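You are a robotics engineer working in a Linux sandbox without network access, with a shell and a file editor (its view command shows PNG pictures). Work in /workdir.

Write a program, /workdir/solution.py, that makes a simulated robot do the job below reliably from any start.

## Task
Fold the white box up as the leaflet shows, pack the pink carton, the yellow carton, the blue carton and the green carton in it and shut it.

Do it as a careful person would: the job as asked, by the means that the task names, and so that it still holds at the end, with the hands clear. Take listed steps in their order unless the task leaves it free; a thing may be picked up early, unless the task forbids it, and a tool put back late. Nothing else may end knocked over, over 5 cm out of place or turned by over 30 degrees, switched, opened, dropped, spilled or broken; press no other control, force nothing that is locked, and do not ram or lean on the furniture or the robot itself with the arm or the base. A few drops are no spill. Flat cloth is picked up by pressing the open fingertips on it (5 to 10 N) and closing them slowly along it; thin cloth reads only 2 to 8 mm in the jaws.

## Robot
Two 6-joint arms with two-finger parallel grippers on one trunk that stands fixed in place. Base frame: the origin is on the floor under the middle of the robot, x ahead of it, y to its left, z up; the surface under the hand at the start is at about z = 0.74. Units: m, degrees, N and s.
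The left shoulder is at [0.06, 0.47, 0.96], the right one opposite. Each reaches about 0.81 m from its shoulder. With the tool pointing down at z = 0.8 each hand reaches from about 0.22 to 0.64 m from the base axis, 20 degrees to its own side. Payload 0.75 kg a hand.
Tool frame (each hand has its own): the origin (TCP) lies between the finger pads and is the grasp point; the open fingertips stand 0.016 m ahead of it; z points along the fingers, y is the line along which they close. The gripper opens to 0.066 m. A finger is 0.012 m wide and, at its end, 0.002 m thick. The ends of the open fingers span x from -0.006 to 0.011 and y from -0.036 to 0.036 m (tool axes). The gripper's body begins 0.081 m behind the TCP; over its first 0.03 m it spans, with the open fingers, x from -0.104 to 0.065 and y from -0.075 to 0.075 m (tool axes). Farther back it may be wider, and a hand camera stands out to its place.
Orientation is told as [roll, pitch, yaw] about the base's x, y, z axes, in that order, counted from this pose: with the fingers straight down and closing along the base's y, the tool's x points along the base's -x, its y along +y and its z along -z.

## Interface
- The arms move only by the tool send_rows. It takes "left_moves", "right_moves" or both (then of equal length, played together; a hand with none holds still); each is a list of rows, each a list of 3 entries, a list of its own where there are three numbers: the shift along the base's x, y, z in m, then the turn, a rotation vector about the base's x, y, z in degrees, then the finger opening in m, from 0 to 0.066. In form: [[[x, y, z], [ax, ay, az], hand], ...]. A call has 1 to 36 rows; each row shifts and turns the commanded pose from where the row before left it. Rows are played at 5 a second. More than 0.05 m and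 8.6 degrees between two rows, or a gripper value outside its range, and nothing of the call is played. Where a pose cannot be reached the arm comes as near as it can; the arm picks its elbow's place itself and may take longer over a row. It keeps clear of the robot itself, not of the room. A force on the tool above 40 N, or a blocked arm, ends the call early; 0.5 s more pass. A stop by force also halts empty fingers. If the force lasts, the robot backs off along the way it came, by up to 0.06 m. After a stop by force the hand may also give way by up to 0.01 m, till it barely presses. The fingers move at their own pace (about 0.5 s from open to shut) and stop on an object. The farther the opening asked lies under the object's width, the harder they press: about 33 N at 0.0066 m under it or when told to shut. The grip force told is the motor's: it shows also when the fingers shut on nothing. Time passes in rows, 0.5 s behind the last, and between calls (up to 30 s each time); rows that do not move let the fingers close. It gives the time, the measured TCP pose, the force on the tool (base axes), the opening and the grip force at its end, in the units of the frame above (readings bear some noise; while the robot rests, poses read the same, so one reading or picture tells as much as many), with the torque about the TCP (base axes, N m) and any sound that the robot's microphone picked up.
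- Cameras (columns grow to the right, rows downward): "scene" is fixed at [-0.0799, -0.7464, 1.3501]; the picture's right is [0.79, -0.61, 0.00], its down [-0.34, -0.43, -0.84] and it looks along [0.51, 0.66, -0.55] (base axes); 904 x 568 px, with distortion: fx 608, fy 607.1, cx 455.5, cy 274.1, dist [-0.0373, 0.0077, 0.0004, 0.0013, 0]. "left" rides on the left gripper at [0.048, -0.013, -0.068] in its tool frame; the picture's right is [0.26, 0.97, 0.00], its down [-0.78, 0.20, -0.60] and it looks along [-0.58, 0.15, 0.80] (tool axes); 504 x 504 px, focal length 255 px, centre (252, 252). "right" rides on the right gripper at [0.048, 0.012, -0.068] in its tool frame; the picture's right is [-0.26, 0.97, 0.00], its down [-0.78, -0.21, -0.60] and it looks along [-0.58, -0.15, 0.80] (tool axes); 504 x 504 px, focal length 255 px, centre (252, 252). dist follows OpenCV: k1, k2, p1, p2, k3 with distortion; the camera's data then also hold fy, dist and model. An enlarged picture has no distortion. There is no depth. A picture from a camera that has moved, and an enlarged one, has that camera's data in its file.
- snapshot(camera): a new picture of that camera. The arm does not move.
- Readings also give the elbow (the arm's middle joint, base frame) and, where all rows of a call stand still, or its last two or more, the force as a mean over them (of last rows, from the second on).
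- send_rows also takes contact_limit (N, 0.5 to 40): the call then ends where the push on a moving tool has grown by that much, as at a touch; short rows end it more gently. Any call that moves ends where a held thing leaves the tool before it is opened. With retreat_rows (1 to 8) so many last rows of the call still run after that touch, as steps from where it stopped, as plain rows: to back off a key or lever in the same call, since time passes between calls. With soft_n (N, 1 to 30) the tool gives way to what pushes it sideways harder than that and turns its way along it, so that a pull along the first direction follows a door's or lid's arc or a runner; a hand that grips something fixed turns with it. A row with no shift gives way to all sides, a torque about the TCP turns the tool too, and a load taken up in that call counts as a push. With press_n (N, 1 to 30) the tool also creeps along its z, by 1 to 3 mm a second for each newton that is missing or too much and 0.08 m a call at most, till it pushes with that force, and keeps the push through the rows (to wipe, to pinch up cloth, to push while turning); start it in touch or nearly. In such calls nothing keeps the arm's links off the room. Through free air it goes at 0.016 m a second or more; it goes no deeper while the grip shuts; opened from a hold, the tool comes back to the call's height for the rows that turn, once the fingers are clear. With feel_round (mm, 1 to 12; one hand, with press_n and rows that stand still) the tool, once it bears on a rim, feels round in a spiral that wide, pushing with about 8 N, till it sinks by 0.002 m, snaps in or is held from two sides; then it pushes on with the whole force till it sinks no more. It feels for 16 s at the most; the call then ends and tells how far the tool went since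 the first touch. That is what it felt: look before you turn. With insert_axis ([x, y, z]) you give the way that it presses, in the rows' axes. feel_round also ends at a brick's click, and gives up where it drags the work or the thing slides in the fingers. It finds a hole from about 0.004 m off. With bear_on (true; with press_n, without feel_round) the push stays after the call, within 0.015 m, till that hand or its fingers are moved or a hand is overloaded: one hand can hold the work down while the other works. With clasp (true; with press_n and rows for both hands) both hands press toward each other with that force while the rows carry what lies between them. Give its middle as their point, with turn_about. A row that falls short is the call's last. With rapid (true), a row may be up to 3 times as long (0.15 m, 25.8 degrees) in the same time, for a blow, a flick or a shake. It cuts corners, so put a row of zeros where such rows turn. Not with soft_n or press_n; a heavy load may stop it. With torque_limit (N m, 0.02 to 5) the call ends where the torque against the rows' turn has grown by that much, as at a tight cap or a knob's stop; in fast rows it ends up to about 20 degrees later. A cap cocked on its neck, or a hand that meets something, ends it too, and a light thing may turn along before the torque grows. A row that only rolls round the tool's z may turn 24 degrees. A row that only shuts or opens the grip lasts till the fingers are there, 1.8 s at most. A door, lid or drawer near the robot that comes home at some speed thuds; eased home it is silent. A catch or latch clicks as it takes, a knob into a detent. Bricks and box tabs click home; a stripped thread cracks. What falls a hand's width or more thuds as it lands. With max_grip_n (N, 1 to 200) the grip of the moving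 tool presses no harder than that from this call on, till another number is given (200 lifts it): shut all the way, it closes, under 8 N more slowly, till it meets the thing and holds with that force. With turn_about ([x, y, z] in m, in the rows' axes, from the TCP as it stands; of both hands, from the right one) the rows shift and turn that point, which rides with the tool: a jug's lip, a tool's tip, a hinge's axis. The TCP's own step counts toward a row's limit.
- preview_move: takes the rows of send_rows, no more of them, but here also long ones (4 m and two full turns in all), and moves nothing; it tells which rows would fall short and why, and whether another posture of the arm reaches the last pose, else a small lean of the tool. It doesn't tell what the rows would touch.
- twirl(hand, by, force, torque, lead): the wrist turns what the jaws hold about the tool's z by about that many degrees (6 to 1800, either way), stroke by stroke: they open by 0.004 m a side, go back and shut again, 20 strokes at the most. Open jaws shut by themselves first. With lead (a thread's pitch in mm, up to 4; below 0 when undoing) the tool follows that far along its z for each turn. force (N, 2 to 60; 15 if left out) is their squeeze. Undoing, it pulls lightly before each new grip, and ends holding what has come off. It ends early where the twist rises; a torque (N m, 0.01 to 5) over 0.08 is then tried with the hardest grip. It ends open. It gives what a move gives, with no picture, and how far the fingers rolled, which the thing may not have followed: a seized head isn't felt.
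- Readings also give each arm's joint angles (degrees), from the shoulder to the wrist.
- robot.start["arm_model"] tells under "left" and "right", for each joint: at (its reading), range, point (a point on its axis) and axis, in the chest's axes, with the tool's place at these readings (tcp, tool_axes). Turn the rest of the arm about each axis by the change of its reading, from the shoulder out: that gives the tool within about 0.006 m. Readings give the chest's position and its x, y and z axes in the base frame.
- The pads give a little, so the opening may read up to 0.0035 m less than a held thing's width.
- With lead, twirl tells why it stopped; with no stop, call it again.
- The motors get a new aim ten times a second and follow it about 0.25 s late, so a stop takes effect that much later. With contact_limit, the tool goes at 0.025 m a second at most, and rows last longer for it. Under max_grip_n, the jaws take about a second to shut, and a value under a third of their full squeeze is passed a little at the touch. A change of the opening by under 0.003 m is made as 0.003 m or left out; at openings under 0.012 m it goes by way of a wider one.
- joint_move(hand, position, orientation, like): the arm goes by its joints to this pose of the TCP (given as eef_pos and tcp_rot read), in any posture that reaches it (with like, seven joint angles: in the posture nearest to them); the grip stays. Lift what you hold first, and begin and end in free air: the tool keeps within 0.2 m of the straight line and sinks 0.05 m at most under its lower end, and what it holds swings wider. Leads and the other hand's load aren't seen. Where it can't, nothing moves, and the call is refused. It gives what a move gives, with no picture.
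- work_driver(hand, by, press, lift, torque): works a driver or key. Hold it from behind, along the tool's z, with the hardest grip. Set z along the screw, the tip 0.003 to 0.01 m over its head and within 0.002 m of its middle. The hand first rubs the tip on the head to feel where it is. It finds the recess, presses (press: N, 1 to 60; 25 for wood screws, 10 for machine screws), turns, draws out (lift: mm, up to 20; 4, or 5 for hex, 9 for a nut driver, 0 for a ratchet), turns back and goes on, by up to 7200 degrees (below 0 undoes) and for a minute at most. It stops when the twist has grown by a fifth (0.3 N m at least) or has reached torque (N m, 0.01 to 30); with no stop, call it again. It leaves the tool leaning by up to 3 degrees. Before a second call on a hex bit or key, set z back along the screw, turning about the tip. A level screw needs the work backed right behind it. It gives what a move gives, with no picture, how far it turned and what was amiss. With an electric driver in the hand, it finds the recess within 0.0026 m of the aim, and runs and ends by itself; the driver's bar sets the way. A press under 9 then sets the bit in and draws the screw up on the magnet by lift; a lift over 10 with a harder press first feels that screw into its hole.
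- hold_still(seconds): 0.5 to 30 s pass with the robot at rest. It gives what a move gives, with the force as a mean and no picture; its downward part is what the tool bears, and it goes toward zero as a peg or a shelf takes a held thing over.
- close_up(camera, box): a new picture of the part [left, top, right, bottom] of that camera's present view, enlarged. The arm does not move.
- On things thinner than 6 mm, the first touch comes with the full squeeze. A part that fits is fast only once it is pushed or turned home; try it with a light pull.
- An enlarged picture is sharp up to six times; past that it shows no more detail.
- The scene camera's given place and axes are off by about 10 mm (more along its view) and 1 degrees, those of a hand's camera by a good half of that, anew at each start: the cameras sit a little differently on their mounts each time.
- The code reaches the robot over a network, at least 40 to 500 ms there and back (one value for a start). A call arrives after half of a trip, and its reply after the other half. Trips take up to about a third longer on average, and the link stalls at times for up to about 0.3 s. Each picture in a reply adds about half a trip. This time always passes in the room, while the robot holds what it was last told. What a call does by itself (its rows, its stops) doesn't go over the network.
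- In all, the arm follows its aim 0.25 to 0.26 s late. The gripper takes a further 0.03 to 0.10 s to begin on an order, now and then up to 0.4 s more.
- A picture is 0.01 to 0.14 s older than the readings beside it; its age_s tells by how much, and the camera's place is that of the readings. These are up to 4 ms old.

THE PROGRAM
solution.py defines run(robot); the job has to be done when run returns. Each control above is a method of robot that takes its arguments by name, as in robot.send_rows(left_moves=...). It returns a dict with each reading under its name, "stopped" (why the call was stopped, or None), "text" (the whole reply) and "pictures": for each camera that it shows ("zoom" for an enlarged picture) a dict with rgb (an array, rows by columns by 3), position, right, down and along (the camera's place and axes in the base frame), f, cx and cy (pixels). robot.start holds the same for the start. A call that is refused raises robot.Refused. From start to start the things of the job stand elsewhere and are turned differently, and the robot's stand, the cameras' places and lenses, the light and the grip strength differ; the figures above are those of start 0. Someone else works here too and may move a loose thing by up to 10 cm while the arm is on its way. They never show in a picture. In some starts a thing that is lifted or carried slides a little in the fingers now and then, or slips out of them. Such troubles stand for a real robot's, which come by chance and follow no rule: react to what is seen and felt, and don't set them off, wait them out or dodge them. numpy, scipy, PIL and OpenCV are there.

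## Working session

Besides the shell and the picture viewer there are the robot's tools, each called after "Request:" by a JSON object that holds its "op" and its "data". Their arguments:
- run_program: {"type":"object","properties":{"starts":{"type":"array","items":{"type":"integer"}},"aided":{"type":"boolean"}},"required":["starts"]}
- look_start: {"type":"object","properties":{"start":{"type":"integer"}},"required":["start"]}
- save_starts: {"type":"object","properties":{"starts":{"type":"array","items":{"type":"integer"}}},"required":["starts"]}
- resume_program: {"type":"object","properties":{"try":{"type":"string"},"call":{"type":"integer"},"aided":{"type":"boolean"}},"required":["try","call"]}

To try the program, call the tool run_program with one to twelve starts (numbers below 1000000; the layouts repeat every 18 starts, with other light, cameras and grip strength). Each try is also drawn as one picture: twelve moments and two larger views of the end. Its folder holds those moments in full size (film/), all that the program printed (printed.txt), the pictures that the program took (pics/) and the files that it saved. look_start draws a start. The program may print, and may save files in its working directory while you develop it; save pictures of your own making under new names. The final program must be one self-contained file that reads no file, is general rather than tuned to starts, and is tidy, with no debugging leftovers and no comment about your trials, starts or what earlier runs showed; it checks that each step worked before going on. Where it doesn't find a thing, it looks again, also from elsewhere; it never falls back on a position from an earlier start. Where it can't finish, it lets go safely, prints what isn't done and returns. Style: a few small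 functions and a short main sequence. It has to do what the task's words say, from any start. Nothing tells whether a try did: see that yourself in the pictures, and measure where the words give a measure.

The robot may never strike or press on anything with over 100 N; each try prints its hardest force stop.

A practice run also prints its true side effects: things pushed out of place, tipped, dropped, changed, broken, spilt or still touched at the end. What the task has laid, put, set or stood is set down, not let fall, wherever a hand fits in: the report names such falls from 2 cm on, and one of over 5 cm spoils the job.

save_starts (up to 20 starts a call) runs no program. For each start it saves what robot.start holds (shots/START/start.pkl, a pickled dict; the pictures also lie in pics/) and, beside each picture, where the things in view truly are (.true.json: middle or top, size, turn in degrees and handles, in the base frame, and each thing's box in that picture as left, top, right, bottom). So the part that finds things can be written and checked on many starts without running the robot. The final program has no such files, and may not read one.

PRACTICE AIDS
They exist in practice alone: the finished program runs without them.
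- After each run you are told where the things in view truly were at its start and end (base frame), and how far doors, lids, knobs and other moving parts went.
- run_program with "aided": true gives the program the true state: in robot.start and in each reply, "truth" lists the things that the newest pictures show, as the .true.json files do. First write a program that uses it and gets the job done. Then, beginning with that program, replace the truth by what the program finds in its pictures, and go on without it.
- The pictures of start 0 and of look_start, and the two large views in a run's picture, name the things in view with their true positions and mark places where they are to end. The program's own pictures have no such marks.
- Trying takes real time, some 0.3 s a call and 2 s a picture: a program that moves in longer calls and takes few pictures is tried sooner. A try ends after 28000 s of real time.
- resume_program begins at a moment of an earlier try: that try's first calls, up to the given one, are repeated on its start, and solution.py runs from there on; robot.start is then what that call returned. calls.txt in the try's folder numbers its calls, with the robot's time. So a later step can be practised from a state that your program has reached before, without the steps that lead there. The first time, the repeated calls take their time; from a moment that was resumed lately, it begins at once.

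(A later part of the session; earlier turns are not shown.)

```bash
cd /workdir && wc -l src/*.py dev/*.py
```

```text
   517 src/a_base.py
   133 src/b_cell.py
   216 src/c_fold.py
   124 src/d_walls.py
    83 src/f_lid.py
    32 dev/an1.py
    19 dev/an2.py
    26 dev/an3.py
    44 dev/an4.py
    43 dev/an5.py
    20 dev/an6.py
    17 dev/an7.py
    18 dev/an8.py
    18 dev/b2.py
    13 dev/build.py
    66 dev/devtools.py
    20 dev/e1.py
    16 dev/e10.py
    24 dev/e11.py
    30 dev/e12.py
    24 dev/e13.py
     8 dev/e14.py
     8 dev/e15.py
    18 dev/e16.py
    15 dev/e2.py
    11 dev/e3.py
    21 dev/e4.py
    19 dev/e5.py
    13 dev/e6.py
    12 dev/e7.py
    36 dev/e8.py
    36 dev/e9.py
    21 dev/geo.py
    23 dev/lg.py
   112 dev/lib.py
    71 dev/lib0.py
    15 dev/maps.py
    26 dev/maps2.py
    15 dev/maps3.py
    16 dev/ortho.py
    73 dev/prims.py
    29 dev/replay.py
    10 dev/rp32.py
     9 dev/sheet.py
   122 dev/vis.py
    18 dev/x.py
    30 dev/x1.py
    28 dev/x42.py
    29 dev/x47.py
    21 dev/xc.py
    39 dev/xx.py
  2407 total
```

```bash
cd /workdir && cat src/a_base.py
```

```text
"""Fold the white mailer box, pack the four cartons in it and shut it.

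Lengths are in mm, angles in degrees, forces in N. The box's own axes: x to its right side,
y to its back wall, z up. A hand's pose is that of the point midway between its fingertips.
"""
import re
from collections import namedtuple

import cv2
import numpy as np
from scipy.ndimage import map_coordinates
from scipy.optimize import least_squares
from scipy.spatial.transform import Rotation

X, Y, Z = np.eye(3)


class Failed(Exception):
    """A step that could not be done."""


# ---------------------------------------------------------------- geometry

def sin(a):
    return np.sin(np.radians(a))


def cos(a):
    return np.cos(np.radians(a))


def atan2(y, x):
    return np.degrees(np.arctan2(y, x))


def wrap(a):
    return (a + 180) % 360 - 180


def unit(v):
    return np.asarray(v, float) / np.linalg.norm(v)


def turn(vector):
    """Rotation matrix of a rotation vector."""
    return cv2.Rodrigues(np.radians(np.asarray(vector, float)))[0]


def turn_vector(R):
    return Rotation.from_matrix(R).as_rotvec(degrees=True)


def pointing_down(across):
    """Axes of a hand that points down and closes along this level direction."""
    return np.column_stack([np.cross(across, -Z), across, -Z])


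# ---------------------------------------------------------------- the arms

SHOULDER = {'left': np.array([60., 470, 960]), 'right': np.array([60., -470, 960])}
UPPER_ARM, FOREARM, WRIST, CRANK = 305.9, 300.0, 200.0, 11.31
WRIST_TO_TOOL = np.array([[0., 0, 1], [0, 1, 0], [-1, 0, 0]])
TIPS = np.array([3.6, 0, 16])
STIFFNESS = np.array([86, 530, 455, 100, 400, 100])  # N m per radian
OPEN = 66
PLATFORM_EDGE, PLATFORM_TOP = 178, 830  # the robot's own platform overhangs the table

# press: force that the hand is to exert; finger: which fingertip exerts it (-1 or 1, 0 for both);
# squeeze: how much narrower than the gap the fingers are told to be.
Pose = namedtuple('Pose', 'p R gap press finger squeeze', defaults=(np.zeros(3), 0, 0))


def forearm_axes(q):
    return turn(Z * q[0]) @ turn(Y * (q[1] + q[2] - 90))


def forward(hand, q):
    F = forearm_axes(q)
    R = F @ turn(X * q[3]) @ turn(Y * q[4]) @ turn(X * q[5]) @ WRIST_TO_TOOL
    elbow = SHOULDER[hand] + turn(Z * q[0]) @ turn(Y * (q[1] + CRANK)) @ Z * UPPER_ARM
    return elbow + F[:, 0] * FOREARM + R @ (Z * WRIST + TIPS), R


def wrist_from_shoulder(hand, p, R):
    return p - R @ (Z * WRIST + TIPS) - SHOULDER[hand]


def inverse(hand, p, R, near=None):
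    """Joint angles for a pose: those nearest to `near`, else those with the plain wrist."""
    w = wrist_from_shoulder(hand, p, R)
    d = np.linalg.norm(w)
    up, down = (np.degrees(np.arccos(min(1, (a * a + d * d - b * b) / (2 * a * d))))
                for a, b in ((UPPER_ARM, FOREARM), (FOREARM, UPPER_ARM)))
    q = np.zeros(6)
    q[:3] = atan2(w[1], w[0]), 90 - atan2(w[2], np.hypot(*w[:2])) - up - CRANK, up + down + CRANK
    W = forearm_axes(q).T @ R @ WRIST_TO_TOOL.T
    q[3:] = atan2(W[1, 0], -W[2, 0]), atan2(np.hypot(*W[1:, 0]), W[0, 0]), atan2(W[0, 1], W[0, 2])
    if near is None:
        return q
    flipped = q * [1, 1, 1, 1, -1, 1] + [0, 0, 0, 180, 0, 180]
    return min((near + wrap(c - near) for c in (q, flipped)), key=lambda c: abs(c - near).sum())


def can_take(hand, p, R, near=None):
    """Whether the arm reaches a pose, with its wrist bent and no joint at its end."""
    q = inverse(hand, p, R, near)
    return (np.linalg.norm(wrist_from_shoulder(hand, p, R)) < 592 and q[1] < 68 and q[2] < 174
            and 9 < q[4] < 122 and max(abs(q[3]), abs(q[5])) < 168)


def joint_play(q):
    """How far the joints sag under the arm's weight, and how far they trail for their friction."""
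    hand = (turn(Y * (q[1] + q[2] - 90)) @ turn(X * q[3]) @ turn(Y * q[4]))[0, 0]
    elbow = 0.0152 * FOREARM * sin(q[1] + q[2]) + 0.745 * hand
    shoulder = elbow + 0.0309 * UPPER_ARM * sin(q[1] + CRANK)
    return (np.array([0, 0.11 * shoulder, 0.15 * elbow, 0, 0, 0]),
            np.array([0.19, 0.43 + 0.028 * abs(shoulder), 0.47, 0.2, 0.18, 0.2]))


def joint_give(hand, q, pose):
    """How far the joints' aims must lie beyond the joints for the hand to press as the pose asks."""
    def finger(angles):
        p, R = forward(hand, angles)
        return p + R[:, 1] * pose.finger * pose.gap / 2
    levers = np.array([finger(q + e * 0.1) - finger(q) for e in np.eye(6)]) / np.radians(0.1) / 1000
    return np.degrees(levers @ pose.press / STIFFNESS)


class Arm:
    """One arm: its readings, and the rows that bring it to a pose in spite of its soft joints."""

    def __init__(self, hand, reply):
        self.hand = hand
        self.offset = np.zeros(6)
        self.read(reply)
        self.restart(min(OPEN, round(self.opening)))
        self.aim = self.tool(self.q - joint_play(self.q)[0])

    def tool(self, q):
        p, R = forward(self.hand, q)
        return p - R @ TIPS, R

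    def read(self, reply):
        R = Rotation.from_euler('xyz', reply[self.hand + '_tcp_rot'], degrees=True).as_matrix() * [-1, 1, -1]
        p = np.array(reply[self.hand + '_eef_pos']) * 1000 + R @ TIPS
        m = -1 if self.hand == 'left' else 1
        self.q = inverse(self.hand, p, R, np.delete(reply[self.hand + '_joint angles'], 2) * [m, 1, 1, m, 1, m])
        self.opening = reply[self.hand + '_finger_gap'] * 1000
        self.grip = reply[self.hand + '_finger_force']
        self.force = np.array(reply[self.hand + '_force'])

    def restart(self, gap):
        """Go on from where the arm is, as the robot does after a stop."""
        self.want, self.driven, self.trail = self.q.copy(), self.q.copy(), np.zeros(6)
        self.aim, self.adrift = self.tool(self.q), True
        self.last = Pose(*self.pose(), gap)

    def trim(self):
        """In free air: put the aim right by part of what the hand is off its goal."""
        (p, R), (p0, R0) = self.tool(self.q), self.tool(self.want)
        k, self.adrift = 1 if self.adrift else 0.6, False
        self.aim = self.aim[0] + k * (p - p0), turn(k * turn_vector(R @ R0.T)) @ self.aim[1]

    def pose(self):
        return forward(self.hand, self.q + self.offset)

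    def goal(self):
        p, R = forward(self.hand, self.want + self.offset)
        return self.last._replace(p=p, R=R)

    def steps(self, poses, shift, angle):
        """The path through these poses, in steps of one row."""
        a, out = self.goal(), []
        for b in poses:
            w = turn_vector(b.R @ a.R.T)
            n = int(max(np.linalg.norm(b.p - a.p) / shift, np.linalg.norm(w) / angle) + 0.999) or 1
            out += [Pose(a.p + (b.p - a.p) * k, turn(w * k) @ a.R, a.gap + (b.gap - a.gap) * k,
                         a.press + (b.press - a.press) * k, b.finger or a.finger, b.squeeze)
                    for k in np.arange(1, n + 1) / n]
            a = b
        return out

    def row(self, pose):
        self.want = inverse(self.hand, pose.p, pose.R, self.want + self.offset) - self.offset
        self.trail = np.clip(self.trail + (self.want - self.driven) / 0.05, -1, 1)
        self.driven, self.last = self.want, pose
        give, (sag, play) = joint_give(self.hand, self.want, pose), joint_play(self.want)
        load = give / 0.06 * (np.linalg.norm(pose.press) > 15)
        q = self.want + give - sag + np.clip(self.trail + load, -1, 1) * play
        before, self.aim = self.aim, self.tool(q)
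        return ((self.aim[0] - before[0]) / 1000, turn_vector(self.aim[1] @ before[1].T),
                float(np.clip(pose.gap - pose.squeeze, 0, OPEN)) / 1000)


# ---------------------------------------------------------------- the box as a model

CARD, HALF_CARD = 3, 1.5
SLOT_X, SLOT_Y = (35, 71), (-76.5, -72.5)
Panel = namedtuple('Panel', 'parent crease outward outline')


def make_panels():
    """The panels of the flat blank, parents first."""
    def both(*half):
        return np.array([*half, *((-x, y) for x, y in half[::-1])], float)

    panels = {
        'base': Panel(None, (0, 0), (0, 1), both((96.5, -81.5), (96.5, 81.5))),
        'front wall': Panel('base', (0, -81.5), (0, -1), both((97.3, -135.5), (97.3, -81.5))),
        'wall top': Panel('front wall', (0, -135), (0, -1), both((93, -141.5), (93, -135))),
        'inner wall': Panel('wall top', (0, -141.5), (0, -1), both((90, -193.5), (93, -141.5))),
        'back wall': Panel('base', (0, 81.5), (0, 1), both((97, 81.5), (97, 135))),
        'lid': Panel('back wall', (0, 135), (0, 1), both((92.2, 135), (92.2, 287.2))),
        'lid flap': Panel('lid', (0, 287.2), (0, 1), both((86.7, 287.2), (75.3, 331.5)))}
    right = {
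        'side': ('base', (96.5, 0), (1, 0), [(96.5, -78.5), (149.5, -78.5), (149.5, 78.5), (96.5, 78.5)]),
        'front ear': ('side', (123, -78.5), (0, -1),
                      [(99.5, -138.5), (138, -138.5), (148, -117), (148, -78.5), (99.5, -78.5)]),
        'back ear': ('side', (123, 78.5), (0, 1),
                     [(99.5, 78.5), (148, 78.5), (148, 117), (138, 138.5), (99.5, 138.5)]),
        'lid wing': ('lid', (92.2, 210), (1, 0),
                     [(92.2, 139.3), (107.6, 146), (119.8, 159), (129.2, 174.3), (136.7, 190), (136.7, 264),
                      (92.2, 280.3)])}
    for side, k in (('left ', -1), ('right ', 1)):
        for name, (parent, crease, outward, outline) in right.items():
            panels[side + name] = Panel(side + parent if parent == 'side' else parent, (k * crease[0], crease[1]),
                                        (k * outward[0], outward[1]), (np.array(outline) * [k, 1])[::k])
    return panels


PANELS = make_panels()
NAMES = list(PANELS)


def carried_by(creases):
    """The numbers of the panels that turn with any of these creases."""
    def carried(name):
        return name is not None and (name in creases or carried(PANELS[name].parent))
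    return [i for i, name in enumerate(NAMES) if carried(name)]


def bounds(outline):
    """The planes round a panel, its two faces first: their outward normals and their distances."""
    sides = np.roll(outline, -1, 0) - outline
    normals = sides[:, ::-1] * [1, -1] / np.linalg.norm(sides, axis=1)[:, None]
    return np.vstack([Z, -Z, np.insert(normals, 2, 0, 1)]), np.r_[HALF_CARD, HALF_CARD, (outline * normals).sum(1)]


BOUNDS = [bounds(panel.outline) for panel in PANELS.values()]


def on_blank(xy):
    return any((normals[2:, :2] @ xy < distances[2:]).all() for normals, distances in BOUNDS)


def make_rims():
    """Points along the rims of all panels' faces: their panel, their place in the blank, and the rim's direction."""
    rows = [[0, k * x, y, HALF_CARD, 1, 0, 0] for k in (1, -1) for x in range(38, 70, 5) for y in SLOT_Y]
    for i, (name, panel) in enumerate(PANELS.items()):
        for a, b in zip(panel.outline, np.roll(panel.outline, -1, 0)):
            count = int(np.linalg.norm(b - a) / 5)
            for p in a + (b - a) * (np.arange(count)[:, None] + 0.5) / max(count, 1):
                if not (name == 'inner wall' and p[1] < -193 and SLOT_X[0] - 2 < abs(p[0]) < SLOT_X[1] + 2):
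                    rows += [[i, *p, z, *unit(b - a), 0] for z in (HALF_CARD, -HALF_CARD)]
    rows = np.array(rows)
    return rows[:, 0].astype(int), rows[:, 1:4], rows[:, 4:]


RIM_PANEL, RIM_POINT, RIM_ALONG = make_rims()
# For each plane round each panel, whether it is white: faces and folds are, cut edges are brown.
WHITE = [np.array([True, True, *(on_blank((a + b) / 2 + n[:2]) for a, b, n in
                                 zip(panel.outline, np.roll(panel.outline, -1, 0), normals[2:]))])
         for panel, (normals, _) in zip(PANELS.values(), BOUNDS)]


def place_panels(centre, yaw, angles):
    """For each panel, the turn and shift that take its middle plane from the flat blank to its place."""
    Rs, shifts = [turn(Z * yaw)], [centre + Z * HALF_CARD]
    for name, angle in zip(NAMES[1:], angles):
        panel = PANELS[name]
        parent, crease = NAMES.index(panel.parent), np.array([*panel.crease, 0])
        bend = turn(np.array([panel.outward[1], -panel.outward[0], 0]) * angle)
        shifts.append(shifts[parent] + Rs[parent] @ (crease - bend @ crease))
        Rs.append(Rs[parent] @ bend)
    return np.array(Rs), np.array(shifts)


def rim_points(Rs, shifts, k):
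    return np.einsum('nij,nj->ni', Rs[RIM_PANEL[k]], RIM_POINT[k]) + shifts[RIM_PANEL[k]]


def cast_rays(Rs, shifts, eye, points):
    """For the rays from the eye through these points: 1 where they meet white card, and how far before the point."""
    nearest, white = np.full(len(points), np.inf), np.zeros(len(points), int)
    for i, (normals, distances) in enumerate(BOUNDS):
        start, rays = (eye - shifts[i]) @ Rs[i], (points - eye) @ Rs[i]
        slope = normals @ rays.T + 1e-12
        t = (distances - normals @ start)[:, None] / slope
        entering = np.where(slope < 0, t, 0)
        enter = entering.max(0)
        k = np.flatnonzero((enter > 0) & (enter < np.minimum(nearest, np.where(slope > 0, t, np.inf).min(0))))
        nearest[k], white[k] = enter[k], WHITE[i][entering[:, k].argmax(0)]
        if i == 0:
            x, y, _ = (start + rays[k] * enter[k, None]).T
            white[k[(SLOT_X[0] < abs(x)) & (abs(x) < SLOT_X[1]) & (SLOT_Y[0] < y) & (y < SLOT_Y[1])]] = 0
    return white, (1 - nearest) * np.linalg.norm(points - eye, axis=1)


# ---------------------------------------------------------------- pictures

Camera = namedtuple('Camera', 'R eye f centre')
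TIP_CORNERS = np.array([[5.2, -33, 0], [-5.1, -33, 0], [-5.1, 33, 0], [5.2, 33, 0]])
# Flank, end and flank of each open finger, as the right hand's camera sees them from its nominal place.
TIP_OUTLINES = np.array([[[114.5, 250.6], [161.9, 223.1], [173.6, 244.3], [162.7, 303.2]],
                         [[374.1, 263.1], [343.2, 205.6], [341.7, 179.0], [405.9, 184.9]]])


def pixels(camera, points):
    d = (points - camera.eye) @ camera.R
    return camera.centre + camera.f * d[..., :2] / np.maximum(d[..., 2:], 1)


def brightness(picture):
    """Log brightness, in which an edge is as high in shadow as in light, and brown is dark."""
    return cv2.GaussianBlur(np.log(picture['rgb'] @ np.float32([0.05, 0.25, 0.7]) + 25), (0, 0), 0.8)


def sample(image, uv):
    return map_coordinates(image, [uv[..., 1], uv[..., 0]], order=1, mode='nearest')


def find_steps(image, uv, normals, reach):
    """How far along each normal the best step from bright to dark lies, and its height."""
    s = np.arange(-reach - 1, reach + 1.1, 0.5)
    values = sample(image, uv[:, None] + normals[:, None] * s[:, None])
    drop, s = values[:, :-4] - values[:, 4:], s[2:-2]
    k = np.clip((drop * np.exp(-0.5 * (s / reach) ** 2)).argmax(1), 1, len(s) - 2)
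    a, b, c = (drop[np.arange(len(k)), k + j] for j in (-1, 0, 1))
    return s[k] + np.clip(0.25 * (a - c) / np.minimum(a - 2 * b + c, -1e-6), -0.5, 0.5), b


def fit_fingertip(image, outline):
    def points():
        t = np.diff(outline, axis=0)
        normals = t[:, ::-1] * [-1, 1] / np.linalg.norm(t, axis=1)[:, None]
        along = outline[:3, None] + t[:, None] * np.linspace(0.13, 0.87, 15)[:, None]
        return along.reshape(-1, 2), np.repeat(normals, 15, 0)

    uv, normals = points()
    shifts = np.mgrid[-60:61:2, -60:61:2].reshape(2, -1).T
    soft = cv2.GaussianBlur(image, (0, 0), 1.5)
    outer, inner, deep = (sample(soft, uv + normals * k + shifts[:, None]) for k in (-4, 4, 6))
    outline = outline + shifts[(np.clip(outer - inner, -0.3, 0.3) - 0.3 * deep).mean(1).argmax()]
    for reach in (6, 4, 3):
        uv, normals = points()
        found = (uv + normals * find_steps(image, uv, normals, reach)[0][:, None]).reshape(3, -1, 2)
        lines = [cv2.fitLine(np.float32(q), cv2.DIST_HUBER, 0, 0.01, 0.01).astype(float).reshape(2, 2) for q in found]
        corners = [a[1] + a[0] * np.linalg.lstsq(np.column_stack([a[0], -b[0]]), b[1] - a[1], rcond=None)[0][0]
                   for a, b in zip(lines, lines[1:])]
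        ends = [a[1] + a[0] * ((p - a[1]) @ a[0]) for a, p in zip(lines[::2], outline[::3])]
        outline = np.array([ends[0], *corners, ends[1]])
    return outline


Mount = namedtuple('Mount', 'camera clear misfit')


def find_mount(arm, picture):
    """Where the camera sits on the hand, from the open fingertips, and which pixels they leave clear."""
    p, R = forward(arm.hand, arm.q)
    axes = np.column_stack([picture['right'], picture['down'], picture['along']])
    camera = Camera(R.T @ axes, (np.array(picture['position']) * 1000 - p) @ R, picture['f'],
                    np.array([picture['cx'], picture['cy']]) - 0.5)
    image, k = brightness(picture), 1 if arm.hand == 'right' else -1
    outlines = np.array([fit_fingertip(image[:, ::k].copy(), outline) for outline in TIP_OUTLINES])
    if k < 0:
        outlines[..., 0] = image.shape[1] - 1 - outlines[..., 0]
    seen = outlines[:, 1:3].reshape(4, 2)
    fit = least_squares(lambda eye: (pixels(camera._replace(eye=eye), TIP_CORNERS * [1, k, 1]) - seen).ravel(),
                        camera.eye)
    clear = np.ones(image.shape, np.uint8)
    for a, b, c, d in outlines:
        cv2.fillPoly(clear, [np.int32([b + 12 * (a - b), b, c, c + 12 * (d - c)])], 0)
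    return Mount(camera._replace(eye=fit.x), cv2.erode(clear, np.ones((13, 13), np.uint8)) > 0, abs(fit.fun).max())


# ---------------------------------------------------------------- where everything is

# The estimate: per arm six joint offsets and the camera's tilt on its mount; the box's place and yaw;
# the creases' angles; and the small error that each picture's pose has of its own.
ARM_PART = {'right': slice(0, 9), 'left': slice(9, 18)}
CENTRE, YAW, ANGLES, JITTER = slice(18, 21), 21, slice(22, 36), slice(36, 42)
PLACE = [18, 19, YAW]
ARM_SPREAD, JITTER_SPREAD = [1.2, 0.7, 0.7, 2, 1.5, 2, 0.6, 0.6, 0.6], [0.3, 0.3, 0.3, 0.15, 0.15, 0.15]


def angle_index(name):
    return ANGLES.start + NAMES.index(name) - 1


class View:
    """One picture of a hand's camera, and how well an estimate agrees with it."""

    def __init__(self, arm, picture, mount):
        self.hand, self.q, self.mount = arm.hand, arm.q.copy(), mount
        self.rgb, self.image = picture['rgb'], brightness(picture)
        self.brown = cv2.GaussianBlur(np.log(self.rgb + np.float32(20)) @ np.float32([1, 0, -1]), (0, 0), 1)

    def camera(self, x):
        part, jitter = x[ARM_PART[self.hand]], x[JITTER]
        p, R = forward(self.hand, self.q + part[:6])
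        R = turn(jitter[3:]) @ R @ turn(part[6:])
        return self.mount.camera._replace(R=R @ self.mount.camera.R, eye=p + jitter[:3] + R @ self.mount.camera.eye)

    def shows(self, uv):
        cells = np.int32(np.clip(uv, 0, np.array(self.image.shape[::-1]) - 1))
        return self.mount.clear[cells[..., 1], cells[..., 0]] & (cells > 3).all(-1) & (cells < len(self.image) - 4).all(-1)

    def edges(self, x, unsure=()):
        """The rims at which white ends: their numbers, points, ways from white to dark, and ways along them."""
        camera, (Rs, shifts) = self.camera(x), place_panels(x[CENTRE], x[YAW], x[ANGLES])
        points = rim_points(Rs, shifts, slice(None))
        along = np.einsum('nij,nj->ni', Rs[RIM_PANEL], RIM_ALONG)
        k = np.flatnonzero(((points - camera.eye) @ camera.R[:, 2] > 20) & ~np.isin(RIM_PANEL, carried_by(unsure)))
        k = k[(abs(pixels(camera, points[k]) - camera.centre) < len(self.image) * 0.6).all(1)]
        rays = camera.eye - points[k]
        k = k[points[k, 0] + np.minimum(0, rays[:, 0] / rays[:, 2] * (PLATFORM_TOP - points[k, 2])) > PLATFORM_EDGE]
        across = np.cross(along, points - camera.eye)
        across *= (np.linalg.norm(points - camera.eye, axis=1) / camera.f / np.linalg.norm(across, axis=1))[:, None]
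        for width in (0.1, 1.6):
            (a, hidden), (b, covered) = (cast_rays(Rs, shifts, camera.eye, points[k] + across[k] * w)
                                         for w in (-width, width))
            across[k] *= (a - b)[:, None]
            k = k[a > b] if width > 1 else k[(a != b) & (np.maximum(hidden, covered) < 3)]
        return k, points[k], across[k], along[k]

    def project(self, camera, points, out, along):
        """Pixels, normals in the picture, and weights (0 where an edge can't be seen)."""
        uv = pixels(camera, points)
        t = pixels(camera, points + along) - uv
        length = np.linalg.norm(t, axis=-1) + 1e-9
        normals = t[..., ::-1] * [1, -1] / length[..., None]
        width = ((pixels(camera, points + out) - uv) * normals).sum(-1)
        usable = self.shows(uv) & ((points - camera.eye) @ camera.R[:, 2] > 20)
        return uv, normals * np.sign(width)[..., None], usable * np.minimum(length, 1)

    def support(self, soft, blur, *edges):
        uv, normals, weight = self.project(*edges)
        drop = sample(soft, uv - normals * blur) - sample(soft, uv + normals * blur)
        return (weight * (np.clip(drop, -0.05, 0.3) - 0.08)).sum(-1)

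    def strip_support(self, x):
        """How much browner than their surroundings the cut edges are that face the camera."""
        camera, (Rs, shifts) = self.camera(x), place_panels(x[CENTRE], x[YAW], x[ANGLES])
        k = np.flatnonzero(RIM_POINT[:, 2] < 0)
        normals = Rs[RIM_PANEL[k]][:, :, 2]
        points = rim_points(Rs, shifts, k) + normals * HALF_CARD
        white, before = cast_rays(Rs, shifts, camera.eye, points)
        uv, across, weight = self.project(camera, points, normals, np.einsum('nij,nj->ni', Rs[RIM_PANEL[k]], RIM_ALONG[k]))
        width = abs(((pixels(camera, points + normals * CARD) - uv) * across).sum(1))
        beside = np.maximum(*(sample(self.brown, uv + across * (width[:, None] / 2 + 3) * side) for side in (1, -1)))
        return (weight * (np.clip(sample(self.brown, uv) - beside, 0, 0.15) - 0.02))[
            (white == 0) & (abs(before) < 1) & (width > 1.2)].sum()

    def search_place(self, x, shift, angle, unsure=()):
        """The estimate with the box shifted and turned, by up to so much, to where the picture shows it."""
        camera, (_, points, out, along) = self.camera(x), self.edges(x, unsure)
        step = max(4, shift / 15)
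        blur = np.clip(0.6 * step * camera.f / (camera.eye[2] - x[CENTRE][2]), 2, 6)
        soft, every = cv2.GaussianBlur(self.image, (0, 0), blur * 0.7), 2 + int(shift > 60)
        grid = np.arange(-shift, shift + 0.1, step)
        shifts = np.array([(a, b, 0) for a in grid for b in grid])
        best = (-np.inf,)
        for yaw in np.arange(-angle, angle + 0.1, step * 0.4):
            R = turn(Z * yaw).T
            moved = (points[::every] - x[CENTRE]) @ R + x[CENTRE] + shifts[:, None]
            score = self.support(soft, blur, camera, moved, out[::every] @ R, along[::every] @ R)
            score -= (shifts ** 2).sum(1) / shift ** 2 * 0.3
            best = max(best, (score.max(), yaw, score.argmax()))
        x = x.copy()
        x[CENTRE] += shifts[best[2]]
        x[YAW] += best[1]
        return x

    def search_angle(self, x, name, low, high):
        """The estimate with one crease at the angle that the picture shows."""
        camera, soft, trials = self.camera(x), cv2.GaussianBlur(self.image, (0, 0), 1.2), []
        for angle in np.arange(low, high + 0.1, 1.5):
            trial = x.copy()
            trial[angle_index(name)] = angle
            score = self.support(soft, 2, camera, *self.edges(trial)[1:]) + 3 * self.strip_support(trial)
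            trials.append((score, angle, trial))
        return max(trials, key=lambda t: t[:2])[2]

    def fit(self, mean, covariance, x, unsure=()):
        """Kalman update from the cut edges, begun at x: estimate, covariance, and the edges expected and found."""
        root = np.linalg.cholesky(covariance)
        z = np.linalg.solve(root, x - mean)
        for reach in (14, 9, 6, 4, 3, 3):
            k, *edges = self.edges(x, unsure)
            uv, normals, weight = self.project(self.camera(x), *edges)
            k, uv, normals, weight = (v[weight > 0] for v in (k, uv, normals, weight))
            gap, height = find_steps(self.image, uv, normals, reach)
            weight = weight * np.clip((height - 0.05) / 0.15, 0, 1) * self.shows(uv + normals * gap[:, None])
            J = np.zeros((len(k), len(x)))
            for i, nudged in enumerate(x + np.eye(len(x)) * 0.01):
                points = rim_points(*place_panels(nudged[CENTRE], nudged[YAW], nudged[ANGLES]), k)
                J[:, i] = ((pixels(self.camera(nudged), points) - uv) * normals).sum(1) / 0.01
            J, step = J @ root, np.zeros(len(x))
            for scale in reach / np.array([1, 2, 4, 5]):
                w = weight / (1 + ((gap - J @ step) / scale) ** 2) ** 2 / max(2, reach / 1.5) ** 2
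                information = J.T @ (J * w[:, None]) + np.eye(len(x))
                step = np.linalg.solve(information, J.T @ (w * gap) - z)
            z = z + step
            x = mean + root @ z
        found = (abs(gap - J @ step) < 1.5) & (height > 0.08)
        return x, root @ np.linalg.inv(information) @ root.T, k, k[found]
```

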